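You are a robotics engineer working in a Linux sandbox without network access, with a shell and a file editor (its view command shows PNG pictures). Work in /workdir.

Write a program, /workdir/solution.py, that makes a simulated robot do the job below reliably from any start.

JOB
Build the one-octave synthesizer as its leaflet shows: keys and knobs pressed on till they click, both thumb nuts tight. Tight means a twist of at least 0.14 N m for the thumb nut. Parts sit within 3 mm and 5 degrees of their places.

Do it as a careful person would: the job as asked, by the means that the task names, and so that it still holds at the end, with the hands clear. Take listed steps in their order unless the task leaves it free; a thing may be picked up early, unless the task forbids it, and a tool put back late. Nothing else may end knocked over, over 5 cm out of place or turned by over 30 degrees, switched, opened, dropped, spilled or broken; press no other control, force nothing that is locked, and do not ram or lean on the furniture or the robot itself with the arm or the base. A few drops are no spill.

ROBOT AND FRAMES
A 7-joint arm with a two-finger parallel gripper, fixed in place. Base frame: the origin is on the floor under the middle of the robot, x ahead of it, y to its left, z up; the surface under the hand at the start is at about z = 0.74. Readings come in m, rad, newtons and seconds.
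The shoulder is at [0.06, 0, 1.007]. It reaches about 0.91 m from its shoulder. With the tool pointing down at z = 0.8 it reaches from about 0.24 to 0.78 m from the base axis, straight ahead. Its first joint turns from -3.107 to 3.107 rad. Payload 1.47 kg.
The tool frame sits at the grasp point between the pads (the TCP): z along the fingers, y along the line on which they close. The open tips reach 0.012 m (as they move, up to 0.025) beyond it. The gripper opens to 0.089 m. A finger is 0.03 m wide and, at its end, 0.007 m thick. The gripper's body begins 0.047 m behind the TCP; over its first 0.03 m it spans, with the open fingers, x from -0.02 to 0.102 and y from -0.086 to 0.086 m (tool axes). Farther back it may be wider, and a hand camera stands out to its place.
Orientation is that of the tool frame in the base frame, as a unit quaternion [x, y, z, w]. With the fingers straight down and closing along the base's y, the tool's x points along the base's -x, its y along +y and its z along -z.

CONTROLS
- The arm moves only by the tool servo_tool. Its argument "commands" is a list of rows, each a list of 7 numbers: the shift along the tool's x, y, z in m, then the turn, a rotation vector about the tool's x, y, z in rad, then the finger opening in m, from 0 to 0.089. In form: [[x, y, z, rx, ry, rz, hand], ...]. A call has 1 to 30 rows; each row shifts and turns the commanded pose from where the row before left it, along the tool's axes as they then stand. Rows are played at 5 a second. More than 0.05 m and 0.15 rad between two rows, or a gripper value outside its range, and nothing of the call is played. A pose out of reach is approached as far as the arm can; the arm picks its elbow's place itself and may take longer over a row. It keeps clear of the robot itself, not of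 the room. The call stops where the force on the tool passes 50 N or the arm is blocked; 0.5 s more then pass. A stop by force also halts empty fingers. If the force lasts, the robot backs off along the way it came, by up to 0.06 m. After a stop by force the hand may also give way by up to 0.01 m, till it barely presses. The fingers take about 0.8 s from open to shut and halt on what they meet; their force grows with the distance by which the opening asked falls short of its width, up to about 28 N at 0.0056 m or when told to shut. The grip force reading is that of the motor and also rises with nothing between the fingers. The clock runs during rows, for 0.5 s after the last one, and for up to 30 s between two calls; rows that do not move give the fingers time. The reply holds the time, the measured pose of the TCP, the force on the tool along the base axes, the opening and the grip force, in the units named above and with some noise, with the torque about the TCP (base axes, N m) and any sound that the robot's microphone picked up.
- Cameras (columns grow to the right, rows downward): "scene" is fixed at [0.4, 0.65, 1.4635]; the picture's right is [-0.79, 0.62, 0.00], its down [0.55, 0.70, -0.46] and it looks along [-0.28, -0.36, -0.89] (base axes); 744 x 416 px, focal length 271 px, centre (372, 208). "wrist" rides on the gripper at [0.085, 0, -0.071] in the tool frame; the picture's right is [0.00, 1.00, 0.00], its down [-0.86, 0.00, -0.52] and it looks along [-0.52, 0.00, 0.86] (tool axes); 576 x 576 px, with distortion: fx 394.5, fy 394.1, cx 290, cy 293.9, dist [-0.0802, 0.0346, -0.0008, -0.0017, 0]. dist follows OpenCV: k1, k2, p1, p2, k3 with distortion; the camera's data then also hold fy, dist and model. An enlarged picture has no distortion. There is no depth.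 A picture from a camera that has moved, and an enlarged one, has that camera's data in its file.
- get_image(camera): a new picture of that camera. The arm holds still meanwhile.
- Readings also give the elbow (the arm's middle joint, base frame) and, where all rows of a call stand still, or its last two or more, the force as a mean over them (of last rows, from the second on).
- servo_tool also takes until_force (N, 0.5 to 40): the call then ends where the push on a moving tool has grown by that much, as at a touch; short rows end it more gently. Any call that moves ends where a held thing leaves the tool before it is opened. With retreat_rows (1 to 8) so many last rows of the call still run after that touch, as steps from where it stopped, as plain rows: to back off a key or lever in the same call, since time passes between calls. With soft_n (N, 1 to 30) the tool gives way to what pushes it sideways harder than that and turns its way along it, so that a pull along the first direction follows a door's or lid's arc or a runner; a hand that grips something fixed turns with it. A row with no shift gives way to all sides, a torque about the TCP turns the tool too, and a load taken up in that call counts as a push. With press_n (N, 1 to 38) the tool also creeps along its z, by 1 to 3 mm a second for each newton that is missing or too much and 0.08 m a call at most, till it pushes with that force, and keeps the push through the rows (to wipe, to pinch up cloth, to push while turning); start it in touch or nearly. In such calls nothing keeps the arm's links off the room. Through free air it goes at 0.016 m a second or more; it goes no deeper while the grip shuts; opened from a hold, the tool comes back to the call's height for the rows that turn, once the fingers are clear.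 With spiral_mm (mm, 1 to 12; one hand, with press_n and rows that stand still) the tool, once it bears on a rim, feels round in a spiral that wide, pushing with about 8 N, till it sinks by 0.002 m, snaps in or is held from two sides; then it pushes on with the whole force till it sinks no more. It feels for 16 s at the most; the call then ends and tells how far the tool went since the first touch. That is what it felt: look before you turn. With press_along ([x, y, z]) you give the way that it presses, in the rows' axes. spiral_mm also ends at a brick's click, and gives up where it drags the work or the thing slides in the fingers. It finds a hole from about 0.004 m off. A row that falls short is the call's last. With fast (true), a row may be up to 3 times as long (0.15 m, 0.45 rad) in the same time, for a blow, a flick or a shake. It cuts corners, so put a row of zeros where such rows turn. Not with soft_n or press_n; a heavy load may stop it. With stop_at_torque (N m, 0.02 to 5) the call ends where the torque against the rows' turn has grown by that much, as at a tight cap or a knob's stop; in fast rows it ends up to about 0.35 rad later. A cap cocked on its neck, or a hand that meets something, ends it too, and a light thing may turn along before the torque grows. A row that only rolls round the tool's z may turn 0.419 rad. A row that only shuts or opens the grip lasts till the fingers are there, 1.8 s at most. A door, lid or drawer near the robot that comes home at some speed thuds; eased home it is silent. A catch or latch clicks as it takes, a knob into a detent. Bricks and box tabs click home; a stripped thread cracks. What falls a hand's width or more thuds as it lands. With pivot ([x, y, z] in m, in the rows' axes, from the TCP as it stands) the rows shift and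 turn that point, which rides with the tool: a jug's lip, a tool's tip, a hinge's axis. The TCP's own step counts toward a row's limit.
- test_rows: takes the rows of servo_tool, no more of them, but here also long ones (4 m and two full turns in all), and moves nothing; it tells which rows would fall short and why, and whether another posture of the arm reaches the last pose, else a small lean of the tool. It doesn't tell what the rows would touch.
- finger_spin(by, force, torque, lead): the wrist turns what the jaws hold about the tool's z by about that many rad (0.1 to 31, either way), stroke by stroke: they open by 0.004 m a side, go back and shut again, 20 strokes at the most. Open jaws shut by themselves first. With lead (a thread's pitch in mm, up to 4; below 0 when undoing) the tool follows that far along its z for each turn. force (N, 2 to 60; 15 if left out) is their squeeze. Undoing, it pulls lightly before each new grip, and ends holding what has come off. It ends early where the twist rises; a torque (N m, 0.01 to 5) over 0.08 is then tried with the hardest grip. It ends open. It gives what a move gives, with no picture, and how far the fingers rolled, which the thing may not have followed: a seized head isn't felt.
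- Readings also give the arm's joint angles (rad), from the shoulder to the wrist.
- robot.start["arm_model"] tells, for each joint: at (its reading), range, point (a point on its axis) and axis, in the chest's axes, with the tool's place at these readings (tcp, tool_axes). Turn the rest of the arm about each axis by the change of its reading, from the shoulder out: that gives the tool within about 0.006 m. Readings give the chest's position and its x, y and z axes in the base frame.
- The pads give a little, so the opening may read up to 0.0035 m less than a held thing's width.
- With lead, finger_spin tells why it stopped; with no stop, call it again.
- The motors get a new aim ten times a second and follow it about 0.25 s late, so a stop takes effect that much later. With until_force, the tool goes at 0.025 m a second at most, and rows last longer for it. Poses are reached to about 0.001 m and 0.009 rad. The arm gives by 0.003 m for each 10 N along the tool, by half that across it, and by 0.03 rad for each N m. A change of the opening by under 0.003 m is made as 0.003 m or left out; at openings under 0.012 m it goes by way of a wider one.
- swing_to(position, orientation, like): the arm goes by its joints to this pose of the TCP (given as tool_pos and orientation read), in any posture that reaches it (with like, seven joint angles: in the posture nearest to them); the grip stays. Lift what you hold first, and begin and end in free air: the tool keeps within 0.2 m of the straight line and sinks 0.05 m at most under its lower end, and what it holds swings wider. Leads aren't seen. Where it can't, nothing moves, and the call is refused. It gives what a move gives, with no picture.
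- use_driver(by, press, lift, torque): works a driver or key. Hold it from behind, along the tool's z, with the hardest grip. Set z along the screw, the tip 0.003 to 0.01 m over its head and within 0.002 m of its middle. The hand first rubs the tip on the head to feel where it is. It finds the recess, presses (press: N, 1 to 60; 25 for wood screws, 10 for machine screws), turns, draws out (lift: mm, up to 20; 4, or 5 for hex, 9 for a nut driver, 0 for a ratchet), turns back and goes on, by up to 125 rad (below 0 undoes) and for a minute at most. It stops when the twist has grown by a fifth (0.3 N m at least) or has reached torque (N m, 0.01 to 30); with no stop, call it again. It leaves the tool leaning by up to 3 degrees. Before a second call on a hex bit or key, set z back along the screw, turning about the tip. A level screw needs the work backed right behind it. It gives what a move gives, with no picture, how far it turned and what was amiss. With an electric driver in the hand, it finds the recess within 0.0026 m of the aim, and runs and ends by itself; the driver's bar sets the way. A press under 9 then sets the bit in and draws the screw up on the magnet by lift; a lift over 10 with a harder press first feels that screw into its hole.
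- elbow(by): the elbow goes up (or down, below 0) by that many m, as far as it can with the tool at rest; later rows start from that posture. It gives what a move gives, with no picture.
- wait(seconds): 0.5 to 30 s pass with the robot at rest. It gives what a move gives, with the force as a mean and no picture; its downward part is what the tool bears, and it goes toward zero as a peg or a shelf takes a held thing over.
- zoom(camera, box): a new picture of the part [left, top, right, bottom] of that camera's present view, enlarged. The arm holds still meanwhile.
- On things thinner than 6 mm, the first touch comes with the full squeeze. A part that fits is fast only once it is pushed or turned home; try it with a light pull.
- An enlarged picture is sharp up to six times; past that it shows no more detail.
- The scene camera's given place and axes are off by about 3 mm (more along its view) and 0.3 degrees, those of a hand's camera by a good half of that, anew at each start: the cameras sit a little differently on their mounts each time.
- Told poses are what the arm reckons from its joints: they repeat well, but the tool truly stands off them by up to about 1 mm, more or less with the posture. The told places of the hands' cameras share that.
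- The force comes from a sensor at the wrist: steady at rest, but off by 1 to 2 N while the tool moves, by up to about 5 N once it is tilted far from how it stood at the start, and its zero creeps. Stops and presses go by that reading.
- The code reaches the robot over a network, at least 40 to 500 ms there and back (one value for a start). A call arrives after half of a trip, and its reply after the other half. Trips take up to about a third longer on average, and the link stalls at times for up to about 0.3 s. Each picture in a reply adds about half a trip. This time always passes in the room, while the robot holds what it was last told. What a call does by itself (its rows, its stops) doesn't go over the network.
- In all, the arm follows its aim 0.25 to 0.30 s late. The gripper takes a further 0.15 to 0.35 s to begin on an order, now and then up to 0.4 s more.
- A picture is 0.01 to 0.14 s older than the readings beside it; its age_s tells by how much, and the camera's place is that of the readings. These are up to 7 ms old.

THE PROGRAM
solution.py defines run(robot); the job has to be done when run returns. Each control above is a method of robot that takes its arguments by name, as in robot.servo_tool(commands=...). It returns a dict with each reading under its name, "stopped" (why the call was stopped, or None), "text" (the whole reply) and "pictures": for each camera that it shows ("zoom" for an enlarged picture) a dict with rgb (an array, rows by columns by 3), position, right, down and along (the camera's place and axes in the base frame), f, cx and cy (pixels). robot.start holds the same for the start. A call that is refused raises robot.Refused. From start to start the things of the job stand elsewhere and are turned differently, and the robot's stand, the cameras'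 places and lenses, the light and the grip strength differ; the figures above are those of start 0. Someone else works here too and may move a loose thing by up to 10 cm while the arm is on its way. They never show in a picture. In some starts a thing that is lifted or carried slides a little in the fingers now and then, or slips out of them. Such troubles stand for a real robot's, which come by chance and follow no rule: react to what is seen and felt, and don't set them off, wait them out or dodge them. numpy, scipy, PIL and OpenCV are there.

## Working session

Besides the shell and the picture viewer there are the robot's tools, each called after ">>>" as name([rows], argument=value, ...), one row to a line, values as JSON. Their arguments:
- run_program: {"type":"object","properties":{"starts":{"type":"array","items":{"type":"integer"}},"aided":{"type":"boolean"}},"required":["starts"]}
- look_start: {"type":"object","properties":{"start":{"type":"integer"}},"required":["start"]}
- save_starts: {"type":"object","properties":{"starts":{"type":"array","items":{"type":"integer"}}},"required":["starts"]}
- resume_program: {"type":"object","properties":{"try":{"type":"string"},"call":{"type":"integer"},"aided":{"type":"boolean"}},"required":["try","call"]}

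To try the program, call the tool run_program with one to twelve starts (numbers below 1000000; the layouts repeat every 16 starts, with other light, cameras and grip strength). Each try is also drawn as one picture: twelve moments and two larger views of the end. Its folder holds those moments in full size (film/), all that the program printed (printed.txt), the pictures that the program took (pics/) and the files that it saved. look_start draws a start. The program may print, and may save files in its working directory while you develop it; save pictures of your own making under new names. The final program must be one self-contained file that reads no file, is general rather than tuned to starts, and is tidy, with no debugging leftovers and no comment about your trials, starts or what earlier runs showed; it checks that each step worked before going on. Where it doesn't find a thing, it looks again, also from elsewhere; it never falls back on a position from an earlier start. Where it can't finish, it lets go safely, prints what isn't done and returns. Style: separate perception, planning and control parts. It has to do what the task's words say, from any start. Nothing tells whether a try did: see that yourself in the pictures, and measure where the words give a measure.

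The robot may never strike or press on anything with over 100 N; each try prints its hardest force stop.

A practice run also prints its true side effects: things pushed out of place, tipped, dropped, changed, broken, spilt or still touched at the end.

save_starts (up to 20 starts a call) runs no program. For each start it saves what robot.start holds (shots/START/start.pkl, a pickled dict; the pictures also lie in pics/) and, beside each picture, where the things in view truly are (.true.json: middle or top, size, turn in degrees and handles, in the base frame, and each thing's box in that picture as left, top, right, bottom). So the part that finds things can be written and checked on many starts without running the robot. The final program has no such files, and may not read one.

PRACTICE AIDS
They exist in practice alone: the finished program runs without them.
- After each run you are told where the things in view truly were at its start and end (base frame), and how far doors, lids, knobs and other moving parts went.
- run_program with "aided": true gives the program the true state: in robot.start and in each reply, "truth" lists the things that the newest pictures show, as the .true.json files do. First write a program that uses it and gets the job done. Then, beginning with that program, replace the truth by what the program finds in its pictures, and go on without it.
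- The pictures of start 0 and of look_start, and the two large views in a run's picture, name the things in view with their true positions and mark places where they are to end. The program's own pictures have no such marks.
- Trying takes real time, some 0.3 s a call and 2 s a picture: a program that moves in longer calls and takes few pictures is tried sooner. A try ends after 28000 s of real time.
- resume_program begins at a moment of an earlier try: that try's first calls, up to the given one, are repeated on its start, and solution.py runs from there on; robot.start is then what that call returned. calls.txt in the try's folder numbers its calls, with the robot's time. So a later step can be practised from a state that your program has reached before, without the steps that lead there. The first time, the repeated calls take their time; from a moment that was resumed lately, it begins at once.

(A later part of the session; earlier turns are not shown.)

View /workdir/tmp/m2.png

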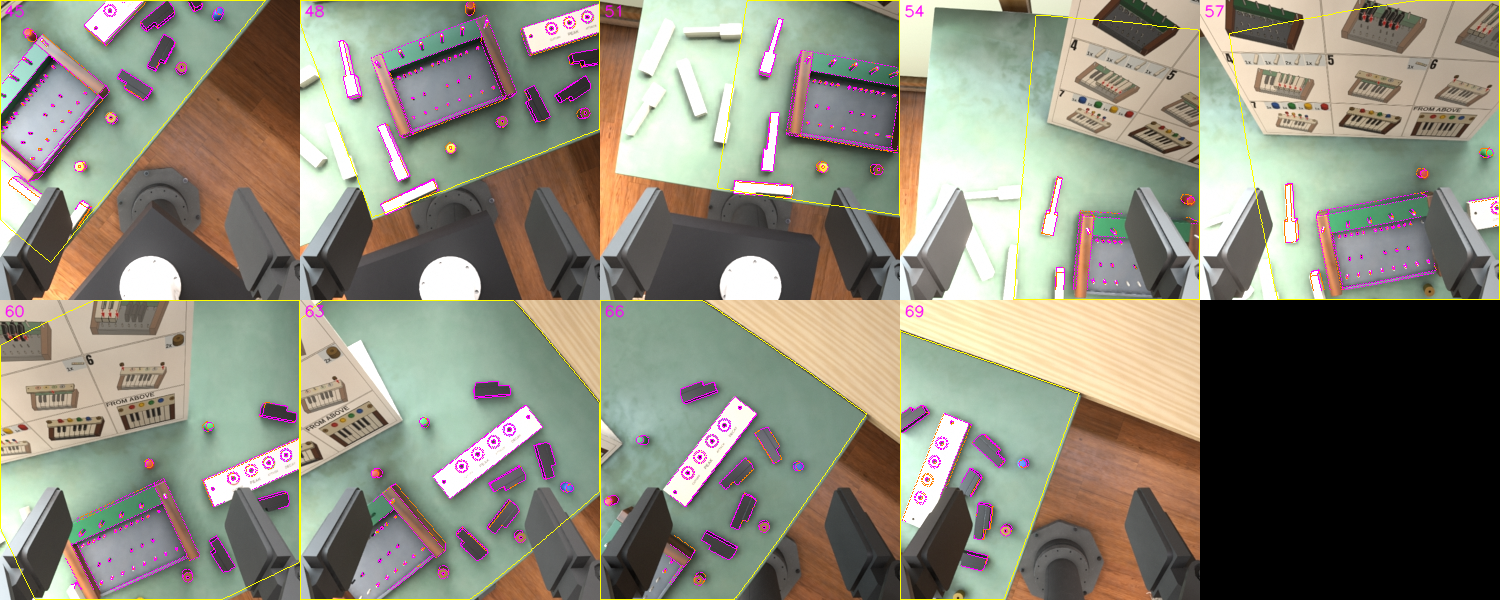

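View /workdir/tmp/m.png

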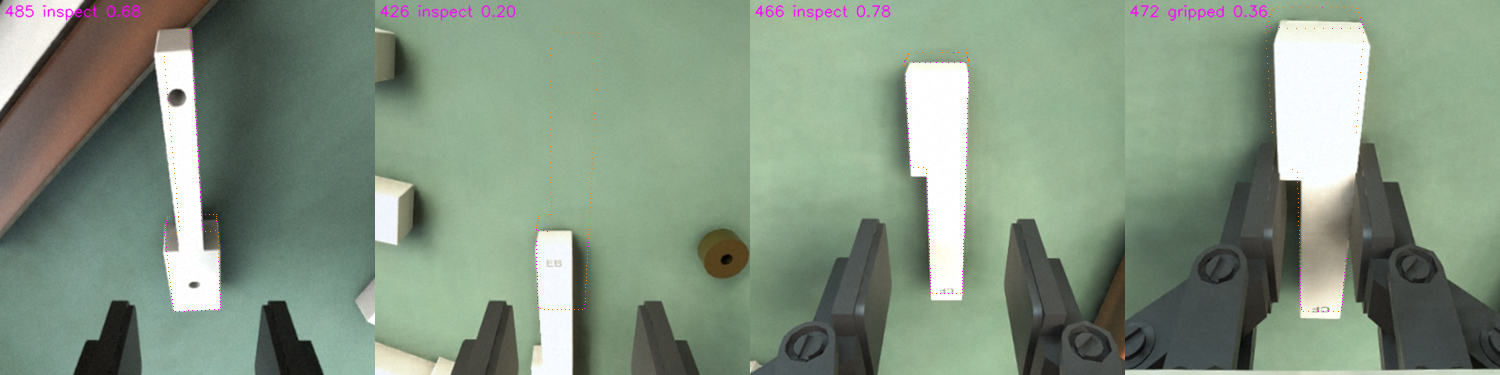

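```bash
cd /workdir; ls; wc -l src/*.py
```

```text
bak
build.py
pics
runs
shots
solution.py
src
start0
tmp
  203 src/a_geometry.py
  143 src/b_kit.py
  197 src/c_view.py
  239 src/d_find.py
  305 src/e_plan.py
  127 src/f_control.py
  318 src/g_job.py
   81 src/z_dev.py
 1613 total
```

```bash
cd /workdir; cat src/a_geometry.py src/b_kit.py
```

```text
"""Builds the one-octave synthesizer from the parts that lie on the table.

The file has five parts: geometry, the kit, perception, planning and control; the job itself comes last.
Poses are 4 x 4 matrices in the base frame. Lengths are in metres, except in the drawings of shapes (mm).
"""
from dataclasses import dataclass, replace
from functools import cache, cached_property
from itertools import product

import cv2
import numpy as np
from scipy import ndimage
from scipy.optimize import least_squares
from scipy.spatial.transform import Rotation

# ======================================================================================================
# Geometry
# ======================================================================================================

MM = 0.001
DEG = np.pi / 180
TABLE_Z = 0.7402
UP = np.array([0.0, 0.0, 1.0])


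def shift(x=0.0, y=0.0, z=0.0):
    pose = np.eye(4)
    pose[:3, 3] = x, y, z
    return pose


def turn(x=0.0, y=0.0, z=0.0):
    """The pose that turns by the rotation vector (x, y, z)."""
    pose = np.eye(4)
    pose[:3, :3] = cv2.Rodrigues(np.array([x, y, z], float))[0]
    return pose


def nudge(twist):
    return shift(*twist[:3]) @ turn(*twist[3:])


def swivel(point, angle):
    """The pose that turns about the upright line through a point."""
    return shift(*point) @ turn(z=angle) @ shift(*-point)


def inverse(pose):
    result = np.eye(4)
    result[:3, :3] = pose[:3, :3].T
    result[:3, 3] = -pose[:3, 3] @ pose[:3, :3]
    return result


def trued(pose):
    """The pose without the rounding errors that pile up in a rotation matrix."""
    return shift(*pose[:3, 3]) @ turn(*Rotation.from_matrix(pose[:3, :3]).as_rotvec())


def transform(pose, points):
    return np.asarray(points) @ pose[:3, :3].T + pose[:3, 3]


def difference(start, end):
    """The shift and the rotation vector that lead from one pose to another, in the axes of the first."""
    step = inverse(start) @ end
    return np.r_[step[:3, 3], Rotation.from_matrix(step[:3, :3]).as_rotvec()]


def gap(start, end):
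    """The distance and the angle between two poses."""
    twist = difference(start, end)
    return np.linalg.norm(twist[:3]), np.linalg.norm(twist[3:])


def heading(vector):
    return np.arctan2(vector[1], vector[0])


def wrap(angle):
    return (angle + np.pi) % (2 * np.pi) - np.pi


def unit(vectors):
    return vectors / (np.linalg.norm(vectors, axis=-1, keepdims=True) + 1e-12)


def hand_down(yaw, pitch=0.0, roll=0.0):
    """The tool pointing down with its camera side along `yaw`; a pitch above zero raises the camera."""
    return turn(z=yaw) @ turn(x=np.pi + roll) @ turn(y=pitch)


class Solid:
    """A convex body between a lower and an upper outline, both counter-clockwise seen from above."""

    def __init__(self, lower, upper, z0, z1, rounded=False):
        n = len(lower)
        low, high = np.c_[lower, np.full(n, z0)] * MM, np.c_[upper, np.full(n, z1)] * MM
        sides = unit(np.cross(np.roll(low, -1, 0) - low, high - low))
        self.drawing = lower, upper, z0, z1, rounded
        self.corners = np.vstack([low, high])
        self.normals = np.vstack([sides, -UP, UP])
        self.offsets = np.r_[(sides * low).sum(1), -z0 * MM, z1 * MM]
        self.edges = []
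        for i in range(n):
            j = (i + 1) % n
            self.edges += [(low[i], low[j], sides[i], -UP, False), (high[i], high[j], sides[i], UP, False),
                           (low[j], high[j], sides[i], sides[j], rounded)]

    def moved(self, x, y, z):
        lower, upper, z0, z1, rounded = self.drawing
        return Solid(lower + (x, y), upper + (x, y), z0 + z, z1 + z, rounded)

    def distance(self, points):
        """How far the points are outside the farthest face; negative inside."""
        return (points @ self.normals.T - self.offsets).max(-1)

    def hides(self, points, eye):
        """Tells for each point whether its line of sight passes through the solid."""
        outside = points @ self.normals.T - self.offsets + 0.1 * MM
        rate = (eye - points) @ self.normals.T
        crossing = -outside / np.where(np.abs(rate) < 1e-12, 1e-12, rate)
        enter = np.where(rate < 0, crossing, 0).max(1)
        leave = np.where(rate >= 0, crossing, 1).min(1)
        return np.maximum(enter, 0) < leave


def rectangle(x0, x1, y0, y1):
    return np.array([[x0, y0], [x1, y0], [x1, y1], [x0, y1]], float)


def box(x0, x1, y0, y1, z0, z1):
    return Solid(rectangle(x0, x1, y0, y1), rectangle(x0, x1, y0, y1), z0, z1)


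def cylinder(x, y, radius, z0, z1, top_radius=None):
    angles = np.linspace(0, 2 * np.pi, 24 if radius > 3 else 12, endpoint=False)
    circle = np.c_[np.cos(angles), np.sin(angles)]
    return Solid([x, y] + radius * circle, [x, y] + (top_radius or radius) * circle, z0, z1, rounded=True)


class Shape:
    """Solids, and circles drawn on them, with points along all edges that a camera can see."""

    def __init__(self, solids, circles=(), spacing=2.0):
        self.solids, self.circles = solids, circles
        self.corners = np.vstack([solid.corners for solid in solids])
        self.low, self.high = self.corners.min(0), self.corners.max(0)
        self.centre = (self.low + self.high) / 2
        samples = []
        for solid in solids:
            own = np.vstack([self._sample(*edge, spacing * MM) for edge in solid.edges])
            for other in solids:
                if other is not solid:
                    own = own[other.distance(own[:, :3]) > 0.01 * MM]
            samples.append(own)
        for x, y, z, radius in circles:
            for start, end, _, normal, _ in cylinder(x, y, radius, z - 1, z).edges[1::3]:
                samples.append(self._sample(start, end, normal, normal, False, spacing * MM))
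        samples = np.vstack(samples)
        self.points, self.tangents, self.face_a, self.face_b = np.split(samples[:, :12], 4, axis=1)
        self.rounded = samples[:, 12] > 0

    @staticmethod
    def _sample(start, end, face_a, face_b, rounded, spacing):
        count = max(1, round(np.linalg.norm(end - start) / spacing))
        points = start + np.outer((np.arange(count) + 0.5) / count, end - start)
        return np.c_[points, np.tile(np.r_[unit(end - start), face_a, face_b, rounded], (count, 1))]


@dataclass(eq=False)
class Thing:
    """A shape at a place."""
    kind: str
    shape: Shape
    pose: np.ndarray

    @property
    def centre(self):
        return transform(self.pose, self.shape.centre)

    @property
    def corners(self):
        return transform(self.pose, self.shape.corners)

    @property
    def points(self):
        return transform(self.pose, self.shape.points)

    @property
    def upright(self):
        return self.pose[2, 2] > 0.97

    def at(self, pose):
        return replace(self, pose=pose)

    def distance(self, points, far=0.1):
        """How near the nearest of the points comes, up to `far`."""
        local = transform(inverse(self.pose), points)
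        local = local[((local > self.shape.low - far) & (local < self.shape.high + far)).all(1)]
        return min(solid.distance(local).min(initial=far) for solid in self.shape.solids) if len(local) else far


# ======================================================================================================
# The kit. In the case's frame x runs to the right along the keyboard and y to the back, with the origin
# on the table under the middle of the rear row of pins. A part's origin is the middle of its underside.
# ======================================================================================================

KEY_PITCH = 23.5
BLACK_X = [(i - 3) * KEY_PITCH for i in (0, 1, 3, 4, 5)]
WHITE_X = [(i - 3.5) * KEY_PITCH for i in range(8)]
WHITE_ORDER = ["CF key", "DGA key", "EB key", "CF key", "DGA key", "DGA key", "EB key", "END key"]
KNOB_X = {"red knob": -60, "yellow knob": -20, "green knob": 20, "blue knob": 60}
STUD_X = [-106.5, 106.5]
ROUND = ["thumb nut", *KNOB_X]


def white_key(tail_left, tail_right):
    return Shape([box(-11.25, 11.25, -57.25, -15.7, 0, 18), box(tail_left, tail_right, -15.7, 57.25, 0, 18)])


def black_key():
    cap = Solid(rectangle(-6, 6, -35.75, 13.3), rectangle(-5.2, 5.2, -31.75, 13.3), 18, 28)
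    return Shape([box(-6, 6, -35.75, 35.75, 0, 18), cap])


def knob():
    return Shape([cylinder(0, 0, 9.4, 0, 16), cylinder(0, 0, 9.4, 16, 18, top_radius=7.4)])


def panel():
    rings = [(x, 9, 12, radius) for x in KNOB_X.values() for radius in (4, 10.5, 13)]
    return Shape([box(-117.5, 117.5, -28, 28, 0, 12)], rings + [(x, 6, 12, 3.1) for x in STUD_X], spacing=3)


def empty_case():
    walls = [box(-117.5, -95.5, -109.5, 50.5, 0, 35), box(95.5, 117.5, -109.5, 50.5, 0, 35),
             box(-95.4, 95.4, 14, 50.5, 0, 35), box(-95.4, 95.4, -109.5, -104.5, 0, 22),
             box(-95.4, 95.4, -104.5, 14, 0, 16)]
    pins = [cylinder(x, y, 2, 16, 25) for xs, ys in ((WHITE_X, (0, -83)), (BLACK_X, (0, -48)))
            for x in xs for y in ys]
    posts = [cylinder(x, 30, 3, 35, 58) for x in KNOB_X.values()] + [cylinder(x, 27, 2.5, 35, 57) for x in STUD_X]
    return Shape(walls + pins + posts, spacing=3)


SHAPES = {"case": empty_case(), "panel": panel(), "black key": black_key(), "CF key": white_key(-11.25, 4.75),
          "DGA key": white_key(-4.75, 4.75), "EB key": white_key(-4.75, 11.25),
          "END key": Shape([box(-11.25, 11.25, -57.25, 57.25, 0, 18)]),
          "thumb nut": Shape([cylinder(0, 0, 10.3, 3, 15), cylinder(0, 0, 6.3, 0, 3)], [(0, 0, 15, 2.7)]),
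          **{kind: knob() for kind in KNOB_X}}
# The room that the leaflet takes up; it leans back from the line y = 0.
LEAFLET = Shape([Solid(rectangle(-209, 209, -9, 200), rectangle(-209, 209, 147, 200), 0, 270)], spacing=12)


@dataclass(frozen=True)
class Fitting:
    """How a kind of part is held and put on. Heights are those of its underside above the table, in mm."""
    pinch: tuple  # where the finger tips hold it, in its own frame
    yaws: tuple  # the directions of the camera side in that frame, in degrees
    hover: float  # just clear of everything under it
    engaged: float  # it only gets this low with its holes on their pins
    release: float
    press_y: float = 0  # where it is pressed, from its middle
    forces: tuple = ()  # the pushes to try until it clicks


ANY_WAY = tuple(range(90, 450, 30))
FITTINGS = {"black key": Fitting((0, 0, 15), (90,), 36, 24.5, 20, -8, (12, 18, 26)),
            "panel": Fitting((0, 0, 6), (0, 180), 65, 50, 40.5),
            "thumb nut": Fitting((0, 0, 4), ANY_WAY, 64, 55, 50.5),
            **dict.fromkeys(WHITE_ORDER, Fitting((0, -33, 12.5), (90,), 48, 24.5, 22, -33, (14, 20, 28))),
            **dict.fromkeys(KNOB_X, Fitting((0, 0, 4), ANY_WAY, 65, 54, 49.5, 0, (24, 30, 36)))}


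@dataclass(frozen=True)
class Step:
    name: str
    kind: str
    place: tuple  # in the case's frame, mm

    def pose(self, case, height=None):
        """The part's pose in its place, or at a height straight above it."""
        x, y, z = self.place
        return case.pose @ shift(x * MM, y * MM, (z if height is None else height) * MM)


STEPS = [*(Step(f"black key {i + 1}", "black key", (x, -24, 16)) for i, x in enumerate(BLACK_X)),
         *(Step(f"white key {i + 1} ({note})", kind, (x, -45.5, 16))
           for i, (note, kind, x) in enumerate(zip("CDEFGABC", WHITE_ORDER, WHITE_X))),
         Step("panel", "panel", (0, 21, 35)),
         *(Step(f"{side} thumb nut", "thumb nut", (x, 27, 47)) for side, x in zip(("left", "right"), STUD_X)),
         *(Step(kind, kind, (x, 30, 48)) for kind, x in KNOB_X.items())]


@cache
def assembly(count):
    """The case with the parts of the first steps on it."""
    solids, circles = list(SHAPES["case"].solids), []
    for step in STEPS[:count]:
        solids += [solid.moved(*step.place) for solid in SHAPES[step.kind].solids]
        circles += [np.add(circle, (*step.place, 0)) for circle in SHAPES[step.kind].circles]
    return Shape(solids, circles, spacing=3)


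def rests(kind):
    """A thing of this kind in each of the ways in which it can lie."""
    rotations = [np.eye(4)]
    if kind == "black key":
        rotations += [turn(y=90 * DEG), turn(y=-90 * DEG)]
    return [Thing(kind, SHAPES[kind], rotation) for rotation in rotations]


def lying(thing, x, y, yaw=0.0):
    """The thing turned by `yaw` and set on the table with its centre over (x, y)."""
    thing = thing.at(turn(z=yaw) @ thing.pose)
    centre = thing.centre
    return thing.at(shift(x - centre[0], y - centre[1], TABLE_Z - thing.corners[:, 2].min()) @ thing.pose)


def tip_length(opening):
    """How far the finger tips reach beyond the TCP."""
    return np.interp(opening / MM, [0, 12, 22, 35, 56, 72, 89], [24.3, 25.2, 25.3, 24.6, 21.9, 17.9, 12.5]) * MM


@cache
def hand_shape(opening):
    """The hand in the tool's frame, for an opening in whole millimetres."""
    tip, inner = tip_length(opening * MM) / MM, opening / 2
    elbow = 53 + 0.375 * opening
    solids = [box(-22, 32, -52, 52, -75, -47), box(-22, 32, -52, 52, -150, -75), cylinder(0, 0, 46, -260, -130),
              box(-55, -22, -19, 19, -118, -76), box(32, 100, -15, 15, -105, -62), box(100, 112, -15, 15, -105, -72)]
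    for side in (-1, 1):
        def outline(half_width, near, far):
            return rectangle(-half_width, half_width, *sorted([side * near, side * far]))

        solids += [Solid(outline(15, inner, inner + 7), outline(15, inner, inner + 7), tip - 13, tip),
                   Solid(outline(14, inner, inner + 18), outline(14, inner, inner + 13.5), tip - 36, tip - 13),
                   Solid(outline(16, 15, elbow), outline(15, inner + 1, inner + 19), -45, tip - 36),
                   Solid(outline(16, 15, elbow), outline(16, 15, elbow), -68, -45)]
    return Shape(solids, spacing=5)


def hand(pose, opening):
    return Thing("hand", hand_shape(round(opening / MM)), pose)
```

```bash
cd /workdir; cat src/c_view.py
```

```text
# ======================================================================================================
# Perception
# ======================================================================================================

class View:
    """A picture with its camera. `mount` corrects the camera's told place, in the camera's own axes."""

    def __init__(self, picture, mount, hand=None):
        self.rgb = picture["rgb"]
        self.hand = hand
        self.size = np.array(self.rgb.shape[1::-1])
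        axes = np.array([picture["right"], picture["down"], picture["along"]]).T
        self.told = shift(*picture["position"])
        self.told[:3, :3] = Rotation.from_matrix(axes).as_matrix()
        self.pose = self.told @ mount
        self.focal = np.array([picture["f"], picture.get("fy", picture["f"])])
        self.middle = np.array([picture["cx"], picture["cy"]])
        self.distortion = np.array(picture.get("dist", np.zeros(5)), float)

    @property
    def eye(self):
        return self.pose[:3, 3]

    def project(self, points):
        local = (np.asarray(points) - self.eye) @ self.pose[:3, :3]
        depth = np.maximum(local[..., 2], 0.005)
        x, y = local[..., 0] / depth, local[..., 1] / depth
        k1, k2, p1, p2, _ = self.distortion
        square = np.minimum(x * x + y * y, 2.0)
        gain = 1 + k1 * square + k2 * square ** 2
        return np.stack([x * gain + 2 * p1 * x * y + p2 * (square + 2 * x * x),
                         y * gain + 2 * p2 * x * y + p1 * (square + 2 * y * y)], -1) * self.focal + self.middle

    def shows(self, points, border=2):
        pixels = self.project(points)
        return ((pixels > border) & (pixels < self.size - 1 - border)).all(-1)

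    def locate(self, pixels, z):
        """The points at height z that these pixels show."""
        matrix = np.array([[self.focal[0], 0, self.middle[0]], [0, self.focal[1], self.middle[1]], [0, 0, 1]])
        flat = cv2.undistortPoints(np.array(pixels, float).reshape(-1, 1, 2), matrix, self.distortion)[:, 0]
        rays = np.c_[flat, np.ones(len(flat))] @ self.pose[:3, :3].T
        return self.eye + rays * (z - self.eye[2]) / np.minimum(rays[:, 2:], -1e-3)

    def silhouette(self, things):
        mask = np.zeros(self.rgb.shape[:2], np.uint8)
        for thing in things:
            for solid in thing.shape.solids:
                corners = transform(thing.pose, solid.corners)
                if ((corners - self.eye) @ self.pose[:3, 2] > 0.01).all():
                    cv2.fillConvexPoly(mask, cv2.convexHull(np.int32(self.project(corners) * 16)), 1, shift=4)
        return mask > 0

    @cached_property
    def smooth(self):
        return cv2.GaussianBlur(self.rgb.astype(np.float32), (0, 0), 0.8)

    @cached_property
    def tint(self):
        """How much greener and how much warmer than the table each pixel is, whatever the light on it."""
        red, green, blue = cv2.GaussianBlur(np.log(np.float32(self.rgb) + 4), (0, 0), 1.0).transpose(2, 0, 1)
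        tint = np.dstack([2 * green - red - blue, red - blue])
        pixels = np.indices(self.size // 8).reshape(2, -1).T * 8
        samples = tint[tuple(pixels.T[::-1])]
        near = np.linalg.norm(self.locate(pixels, TABLE_Z)[:, :2], axis=1) < 0.8
        greenish = near & (np.abs(samples - (0.35, -0.15)) < (0.2, 0.3)).all(1)
        return tint - (np.median(samples[greenish], axis=0) if greenish.mean() > 0.03 else (0.32, -0.14))

    @cached_property
    def bare(self):
        """The pixels that have the colour of the table."""
        return np.linalg.norm(self.tint / (0.13, 0.33), axis=2) < 1

    @cached_property
    def clear(self):
        """The pixels that the hand leaves free."""
        return ~grow(self.silhouette([self.hand] if self.hand else []), 5)


def grow(mask, pixels):
    kernel = cv2.getStructuringElement(cv2.MORPH_ELLIPSE, (2 * pixels + 1, 2 * pixels + 1))
    return cv2.dilate(np.uint8(mask), kernel) > 0


def shrink(mask, pixels):
    return ~grow(~mask, pixels)


class Edges:
    """The edges of a thing that a view should show, each with the picture's contrast across it."""

    def __init__(self, view, thing, others, span):
        shape = thing.shape
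        sight = unit(transform(inverse(thing.pose), view.eye) - shape.points)
        facing_a, facing_b = (sight * shape.face_a).sum(1), (sight * shape.face_b).sum(1)
        outline = facing_a * facing_b < 0
        index = np.nonzero(outline | ((facing_a > 0) & ~shape.rounded))[0]
        points = transform(thing.pose, shape.points[index])
        pixels = view.project(points)
        seen = view.shows(points, 4)
        seen[seen] = view.clear[tuple(np.int32(pixels[seen]).T[::-1])]
        for blocker in (thing, *others):
            into = inverse(blocker.pose)
            for solid in blocker.shape.solids:
                seen[seen] = ~solid.hides(transform(into, points[seen]), transform(into, view.eye))
        index = index[seen]
        self.own, self.points, self.pixels = shape.points[index], points[seen], pixels[seen]
        self.outline = outline[index] | ((shape.face_a * shape.face_b).sum(1)[index] > 0.999)
        along = unit(view.project(transform(thing.pose, self.own + 0.1 * MM * shape.tangents[index])) - self.pixels)
        self.across = along[:, ::-1] * (-1, 1)
        self.rate = np.stack([((view.project(self.points + 0.1 * MM * axis) - self.pixels) * self.across).sum(1)
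                              for axis in np.eye(3)], 1) / (0.1 * MM)
        self.offsets = np.arange(-span, span + 0.25, 0.5)
        self.contrast = self._contrast(view, along) if len(index) else np.zeros((0, len(self.offsets)))

    def _contrast(self, view, along):
        steps = np.r_[self.offsets[0] - 0.5, self.offsets, self.offsets[-1] + 0.5]
        line = self.pixels[:, None] + steps[:, None] * self.across[:, None]
        colours = np.mean([cv2.remap(view.smooth, np.float32(line + side * along[:, None]), None, cv2.INTER_LINEAR,
                                     borderMode=cv2.BORDER_REPLICATE) for side in (-1.5, 0, 1.5)], axis=0)
        return np.linalg.norm(colours[:, 2:] - colours[:, :-2], axis=2)

    def sensitivity(self, frame):
        """By how many pixels each edge moves for a shift along, or a turn about, each axis of the frame."""
        axes = frame[:3, :3]
        return np.c_[self.rate @ axes, np.cross(self.points - frame[:3, 3], self.rate) @ axes]

    def ridges(self):
        """The strength, 0 to 1, of the contrast wherever it peaks."""
        peaks = self.contrast >= ndimage.maximum_filter1d(self.contrast, 5, axis=1)
        peaks[:, [0, -1]] = False
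        return peaks * self.contrast ** 2 / (self.contrast ** 2 + 5.0 ** 2)

    def nearest(self, tolerance):
        """The offset and the strength of the best contrast peak near each edge."""
        ridges = self.ridges()
        merit = ridges * np.sqrt(self.contrast) * np.exp(-0.5 * (self.offsets / tolerance) ** 2)
        rows, best = np.arange(len(merit)), np.clip(merit.argmax(1), 1, len(self.offsets) - 2)
        left, top, right = (self.contrast[rows, best + i] for i in (-1, 0, 1))
        between = np.clip(0.5 * (left - right) / np.minimum(left - 2 * top + right, -1e-6), -1, 1)
        offset = self.offsets[best] + 0.5 * between
        return offset, ridges[rows, best] / (1 + (offset / tolerance) ** 2) ** 2


@dataclass
class Fit:
    thing: Thing
    support: float  # the share of its edges that the picture confirms


def best_twist(view, thing, frame, reach, others):
    """Searches the whole reach for the twist that puts most edges on contrast."""
    leverage = Edges(view, thing, others, 1).sensitivity(frame)
    if len(leverage) < 6:
        return np.zeros(6)
    extent = np.percentile(np.abs(leverage), 90, axis=0) * reach
    edges = Edges(view, thing, others, int(min(np.linalg.norm(extent) + 4, 120)))
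    step = 1.5
    while np.prod(2 * (counts := np.int32(extent / step + 0.5)) + 1.0) > 25000:
        step *= 1.1
    grid = np.stack(np.meshgrid(*[np.arange(-n, n + 1) / max(n, 1) for n in counts]), -1).reshape(-1, 6)
    blur = max(1.2, 0.6 * step)
    some = slice(None, None, 1 + len(leverage) // 200)
    merit = np.minimum(1, 5 * blur * ndimage.gaussian_filter1d(edges.ridges()[some], 2 * blur, axis=1))
    merit *= np.where(edges.outline[some], 1, 0.5)[:, None]
    columns = np.float32(grid * reach) @ np.float32(2 * leverage[some].T) + len(edges.offsets) / 2
    columns = np.clip(np.int32(columns), 0, len(edges.offsets) - 1)
    score = merit[np.arange(len(merit)), columns].mean(1) - 0.02 * (grid ** 2).sum(1)
    return grid[score.argmax()] * reach


def fit(view, thing, frame, reach, others=()):
    """Moves the thing onto its edges in the picture, by about `reach` at most along and about the frame's axes."""
    reach = np.asarray(reach, float)
    twist = best_twist(view, thing, frame, reach, others)

    def moved():
        return thing.at(trued(frame @ nudge(twist) @ inverse(frame) @ thing.pose))

    for tolerance in (3.0, 2.0, 1.2, 1.2):
        edges = Edges(view, moved(), others, 6)
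        if edges.outline.sum() < 6:
            return Fit(thing, 0.0)
        offset, weight = edges.nearest(tolerance)
        rates = edges.sensitivity(shift(*frame[:3, :3] @ twist[:3]) @ frame) * reach
        trust = weight * min(1, 100 / len(weight))
        share = np.divide(twist, reach, out=np.zeros(6), where=reach > 0)
        twist = twist + reach * np.linalg.solve(rates.T @ (rates * trust[:, None]) + 4 * np.eye(6),
                                                rates.T @ (trust * offset) - 4 * share)
    return Fit(moved(), float(np.mean(weight > 0.2)))


def fit_on_table(view, thing, distance, angle, others=()):
    angle = 0 if thing.kind in ROUND and thing.upright else angle
    return fit(view, thing, shift(*thing.centre), [distance, distance, 0, 0, 0, angle], others)
```

```bash
cd /workdir; cat src/d_find.py
```

```text
class Table:
    """A map of the table top within the arm's reach, made from pictures from above."""

    CELL = 0.005
    SIZE = 440

    def __init__(self, views):
        points = self.points(np.indices((self.SIZE, self.SIZE)).transpose(2, 1, 0))
        seen, bare = np.zeros((2, self.SIZE, self.SIZE), int)
        for view in views:
            pixels = np.float32(view.project(points))
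            light = np.log(view.smooth.mean(2) + 10)
            even = cv2.morphologyEx(light, cv2.MORPH_GRADIENT, np.ones((5, 5))) < 0.2
            seen += cv2.remap(np.uint8(view.clear), pixels, None, cv2.INTER_NEAREST)
            bare += cv2.remap(np.uint8(view.clear & view.bare & even), pixels, None, cv2.INTER_NEAREST)
        labels, _ = ndimage.label(shrink(2 * bare > seen, 2))
        near = np.bincount(labels[np.linalg.norm(points[..., :2], axis=2) < 0.75])
        surface = grow(np.isin(labels, 1 + np.nonzero(near[1:] > 0.05 * near[1:].max(initial=0))[0]), 3)
        self.outline = bounding_rectangle(cv2.findNonZero(np.uint8(surface)))
        self.top = cv2.fillConvexPoly(np.zeros(seen.shape, np.uint8), self.outline, 1) > 0
        self.bare = self.top & grow(bare > 0, 1)
        self.covered = self.top & (seen > 0) & ~self.bare
        self.room = ndimage.distance_transform_edt(self.top) * self.CELL

    def points(self, cells):
        flat = (np.asarray(cells) - self.SIZE / 2) * self.CELL
        return np.concatenate([flat, np.full_like(flat[..., :1], TABLE_Z)], -1)

    def cells(self, points):
        return np.clip(np.int32(np.round(np.asarray(points)[..., :2] / self.CELL + self.SIZE / 2)), 0, self.SIZE - 1)

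    def margin(self, points):
        """How far the points are inside the table's edge."""
        return self.room[tuple(self.cells(points).T[::-1])]

    def mask(self, view):
        """The pixels of a view that look at the table."""
        corners = self.points(self.outline)
        rim = np.linspace(corners, np.roll(corners, -1, 0), 20, axis=1).reshape(-1, 3)
        return cv2.fillPoly(np.zeros(view.rgb.shape[:2], np.uint8), [np.int32(view.project(rim))], 1) > 0

    def find_leaflet(self, case):
        """The leaflet stands where its footprint is covered and has bare table before it and beside it."""
        covered = cv2.fillConvexPoly(np.uint8(self.covered), cv2.convexHull(self.cells(case.corners)), 0)
        x, y = np.meshgrid(*[np.arange(-55, 56) * self.CELL] * 2)
        best, best_score = None, 0.015 / self.CELL ** 2
        for yaw in heading(case.pose[:3, 0]) + np.arange(-60, 60, 1.5) * DEG:
            across, behind = np.abs(x * np.cos(yaw) + y * np.sin(yaw)), y * np.cos(yaw) - x * np.sin(yaw)
            footprint = (across < 0.203) & (behind > 0) & (behind < 0.1)
            border = (across < 0.223) & (behind > -0.02) & (behind < 0.1) & ~footprint
            score = (cv2.filter2D(np.float32(covered), -1, np.float32(footprint) - border)
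                     - 2 * cv2.filter2D(np.float32(self.bare), -1, np.float32(footprint) - 0.25 * border))
            _, top, _, cell = cv2.minMaxLoc(score)
            if top > best_score:
                best, best_score = Thing("leaflet", LEAFLET, shift(*self.points(cell)) @ turn(z=yaw)), top
        return best


# Colours as View.tint measures them.
TINTS = {"grey": (-0.27, 0.08), "thumb nut": (0.05, 0.7), "red knob": (-1.0, 1.0), "yellow knob": (0.45, 1.25),
         "green knob": (0.8, -0.12), "blue knob": (-0.35, -0.75)}
DISCS = [Shape([cylinder(0, 0, radius, -0.1, 0)]) for radius in (3.5, 8)]


def largest_region(mask):
    labels, count = ndimage.label(mask)
    return labels == 1 + np.bincount(labels.ravel(), minlength=2)[1:].argmax() if count else mask


def bounding_rectangle(cells):
    """The corners of the rectangle round the cells that runs along most of their outline."""
    hull = cv2.convexHull(cells)[:, 0]
    rim = np.linspace(hull, np.roll(hull, -1, 0), 20, axis=1).reshape(-1, 2)
    lengths = np.linalg.norm(np.roll(rim, -1, 0) - rim, axis=1)

    def along(angle):
        local = rim @ turn(z=angle)[:2, :2]
        return lengths @ np.exp(-np.minimum(local - local.min(0), local.max(0) - local).min(1))

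    axes = turn(z=max(np.arange(0, 90, 0.25) * DEG, key=along))[:2, :2]
    (x0, y0), (x1, y1) = (hull @ axes).min(0), (hull @ axes).max(0)
    return np.int32(np.round(rectangle(x0, x1, y0, y1) @ axes.T))


def match_silhouette(view, evidence, pixel, span, thing):
    """Slides the thing's silhouette over the half-size evidence round a pixel; gives the best gain and pose."""
    anchor = view.project(thing.centre)
    outlines = [(view.project(transform(thing.pose, solid.corners)) - anchor) / 2 for solid in thing.shape.solids[:5]]
    radius = int(np.abs(np.vstack(outlines)).max()) + 1
    template = np.zeros((2 * radius + 1,) * 2, np.uint8)
    for outline in outlines:
        cv2.fillConvexPoly(template, cv2.convexHull(np.int32((outline + radius) * 16)), 1, shift=4)
    window = cv2.getRectSubPix(evidence, (2 * (radius + span) + 1,) * 2, tuple(map(float, pixel // 2 + 1)))
    _, gain, _, place = cv2.minMaxLoc(cv2.matchTemplate(window, np.float32(template), cv2.TM_CCORR))
    centre = view.locate(2 * (pixel // 2 + place - span) + 0.5, thing.centre[2])[0]
    return 4 * gain, thing.at(shift(*centre - thing.centre) @ thing.pose)


def guesses(view, evidence, blob, models):
    """The models, in the poses in which their silhouettes cover most of a blob; the best first."""
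    pixels = np.argwhere(blob)[:, ::-1]
    pixel = np.int32(pixels.mean(0))
    span = int(np.abs(pixels - pixel).max() / 2) + 2
    x, y, _ = view.locate(pixel, TABLE_Z + 0.01)[0]
    half = np.pad(cv2.resize(np.float32(evidence), None, fx=0.5, fy=0.5, interpolation=cv2.INTER_AREA), 1)
    found = []
    for model in models:
        if view.silhouette([lying(model, x, y)]).sum() < 3 * len(pixels):
            yaws = [0] if model.kind in ROUND and model.upright else np.arange(0, 360, 7.5) * DEG
            tried = [match_silhouette(view, half, pixel, span, lying(model, x, y, yaw)) for yaw in yaws]
            gains = np.array([gain for gain, _ in tried])
            found += [tried[i] for i in np.nonzero(gains >= ndimage.maximum_filter1d(gains, 7, mode="wrap"))[0]]
    found.sort(key=lambda item: -item[0])
    return [thing for gain, thing in found[:12] if gain > 0.7 * found[0][0] and colour_fits(view, thing)]


def has_hole(view, thing):
    """Tells whether the middle of the thing's top is darker than the rest of it."""
    top = thing.pose @ shift(z=thing.shape.high[2])
    core, face = (view.smooth[view.silhouette([Thing("disc", disc, top)]), 0] for disc in DISCS)
    return len(core) > 3 and np.percentile(core, 10) < 0.8 * np.median(face)


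def colour_fits(view, thing):
    """Tells whether the picture has the thing's colour where the thing should be."""
    inside = shrink(view.silhouette([thing]), 1) & view.clear
    around = grow(inside, 20) & ~grow(inside, 6) & view.bare
    if inside.sum() < 10 or around.sum() < 10:
        return False
    tint = np.median(view.tint[inside], axis=0)
    brightness = np.log(np.percentile(view.smooth[inside].max(1), 70) / np.median(view.smooth[around].max(1)))
    nearest = min(TINTS, key=lambda name: np.linalg.norm(tint - TINTS[name]))
    if nearest in ("thumb nut", "yellow knob") and thing.upright:
        if has_hole(view, thing) or tint[1] < 0.6:
            nearest = "thumb nut"
        elif brightness > 0.3:
            nearest = "yellow knob"
    if thing.kind in ROUND:
        return nearest == thing.kind
    return nearest == "grey" and {"black key": brightness < 0.45, "case": True}.get(thing.kind, brightness > 0)


def find_things(view, table, known, models):
    """The things like these models that lie on the table in a view from above, apart from the known ones."""
    usable = view.clear & shrink(table.mask(view), 2) & ~grow(view.silhouette(known), 2)
    left, empty = usable & ~view.bare, usable & shrink(view.bare, 1)
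    smallest = 0.4 * np.pi * (0.0094 * view.focal[0] / (view.eye[2] - TABLE_Z)) ** 2
    found = []
    while (blob := largest_region(grow(shrink(left, 1), 1))).sum() > smallest:
        best, best_merit = None, 0
        for guess in guesses(view, 1.0 * (grow(blob, 2) & left) - empty, blob, models):
            result = fit_on_table(view, guess, 0.006, 6 * DEG)
            inside = view.silhouette([result.thing])
            cover = (inside & left).sum() - (inside & empty).sum()
            if cover > 0.45 * (inside & usable).sum() and cover * (1 + result.support) > best_merit:
                best, best_merit = result, cover * (1 + result.support)
        inside = view.silhouette([best.thing]) if best else blob
        whole = best and view.shows(best.thing.corners).all() and (inside & usable).sum() > 0.75 * inside.sum()
        if whole and best.support > 0.45:
            found.append(Fit(best.thing, best.support * (inside & usable).sum() / inside.sum()))
        left &= ~(grow(inside, 3) if (inside & blob).any() else blob)
    return found


def is_gone(view, thing):
    """Tells whether the view shows bare table where the thing should be."""
    inside = shrink(view.silhouette([thing]), 2) & view.clear
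    return inside.sum() > 20 and view.bare[inside].mean() > 0.6


def label_darkness(view, key, y):
    """How much print there is on a white key's top, about `y` from its middle; None if that isn't in view."""
    across, along = np.meshgrid(np.arange(-8, 8.1, 0.25), np.arange(-4.5, 4.6, 0.25))
    points = transform(key.pose, np.stack([across, y + along, np.full_like(along, 18)], -1) * MM)
    pixels = np.float32(view.project(points))
    if not view.shows(points).all() or not cv2.remap(np.uint8(view.clear), pixels, None, cv2.INTER_NEAREST).all():
        return None
    patch = cv2.GaussianBlur(cv2.remap(view.smooth, pixels, None, cv2.INTER_LINEAR).mean(2), (0, 0), 2)
    return float(np.percentile(cv2.morphologyEx(patch, cv2.MORPH_BLACKHAT, np.ones((21, 21))), 95))


def calibrate(views, case):
    """Finds how the camera sits on its mount, and the case's pose, from pictures of the case from several sides."""
    def placed(values):
        return case.at(case.pose @ shift(*values[6:8]) @ turn(z=values[8]))

    def misfit(values, matches):
        errors = [values / [0.003, 0.003, 0.003, 0.004, 0.004, 0.004, 1, 1, 1] * 0.1]
        for view, edges, targets, scale in matches:
            view.pose = view.told @ nudge(values[:6])
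            pixels = view.project(transform(placed(values).pose, edges.own))
            errors.append(scale * ((pixels - targets) * edges.across).sum(1))
        return np.concatenate(errors)

    values = np.zeros(9)
    for doubt in (1.0, 0.5, 0.15):
        for view in views:
            view.pose = view.told @ nudge(values[:6])
        reach = doubt * np.array([0.012, 0.012, 0.008, 0, 0, 0.03])
        fits = [fit(view, placed(values), shift(*case.centre), reach) for view in views]
        matches = []
        for view, result in zip(views, fits):
            if result.support > max(0.5, 0.8 * max(other.support for other in fits)):
                edges = Edges(view, result.thing, (), 6)
                offset, weight = edges.nearest(1.2)
                scale = np.sqrt(weight / weight.sum()) * np.linalg.norm(view.eye - case.centre) / view.focal[0] / MM
                matches.append((view, edges, edges.pixels + offset[:, None] * edges.across, scale))
        values = least_squares(misfit, values, x_scale=MM, args=(matches,)).x
    return (nudge(values[:6]), placed(values)) if len(matches) >= 3 else None


class World:
    """What is known to be on the table."""

    def __init__(self, table, case):
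        self.table, self.case = table, case
        self.leaflet = table.find_leaflet(case)
        self.loose = []

    @property
    def fixtures(self):
        return [self.case, self.leaflet] if self.leaflet else [self.case]

    def obstacles(self, without=None):
        return self.fixtures + [thing for thing in self.loose if thing is not without]

    def update(self, views, kinds):
        """Takes in the loose parts that the views show, and forgets those that they show to be gone."""
        models = [model for kind in kinds for model in rests(kind)]
        seen = [result for view in views for result in find_things(view, self.table, self.fixtures, models)]
        seen.sort(key=lambda result: -result.support)
        earlier = [thing for thing in self.loose if not any(is_gone(view, thing) for view in views)]
        self.loose = []
        for thing in [result.thing for result in seen] + earlier:
            core = (thing.points + thing.centre) / 2
            if all(other.distance(core) > 0 for other in self.loose):
                self.loose.append(thing)
```

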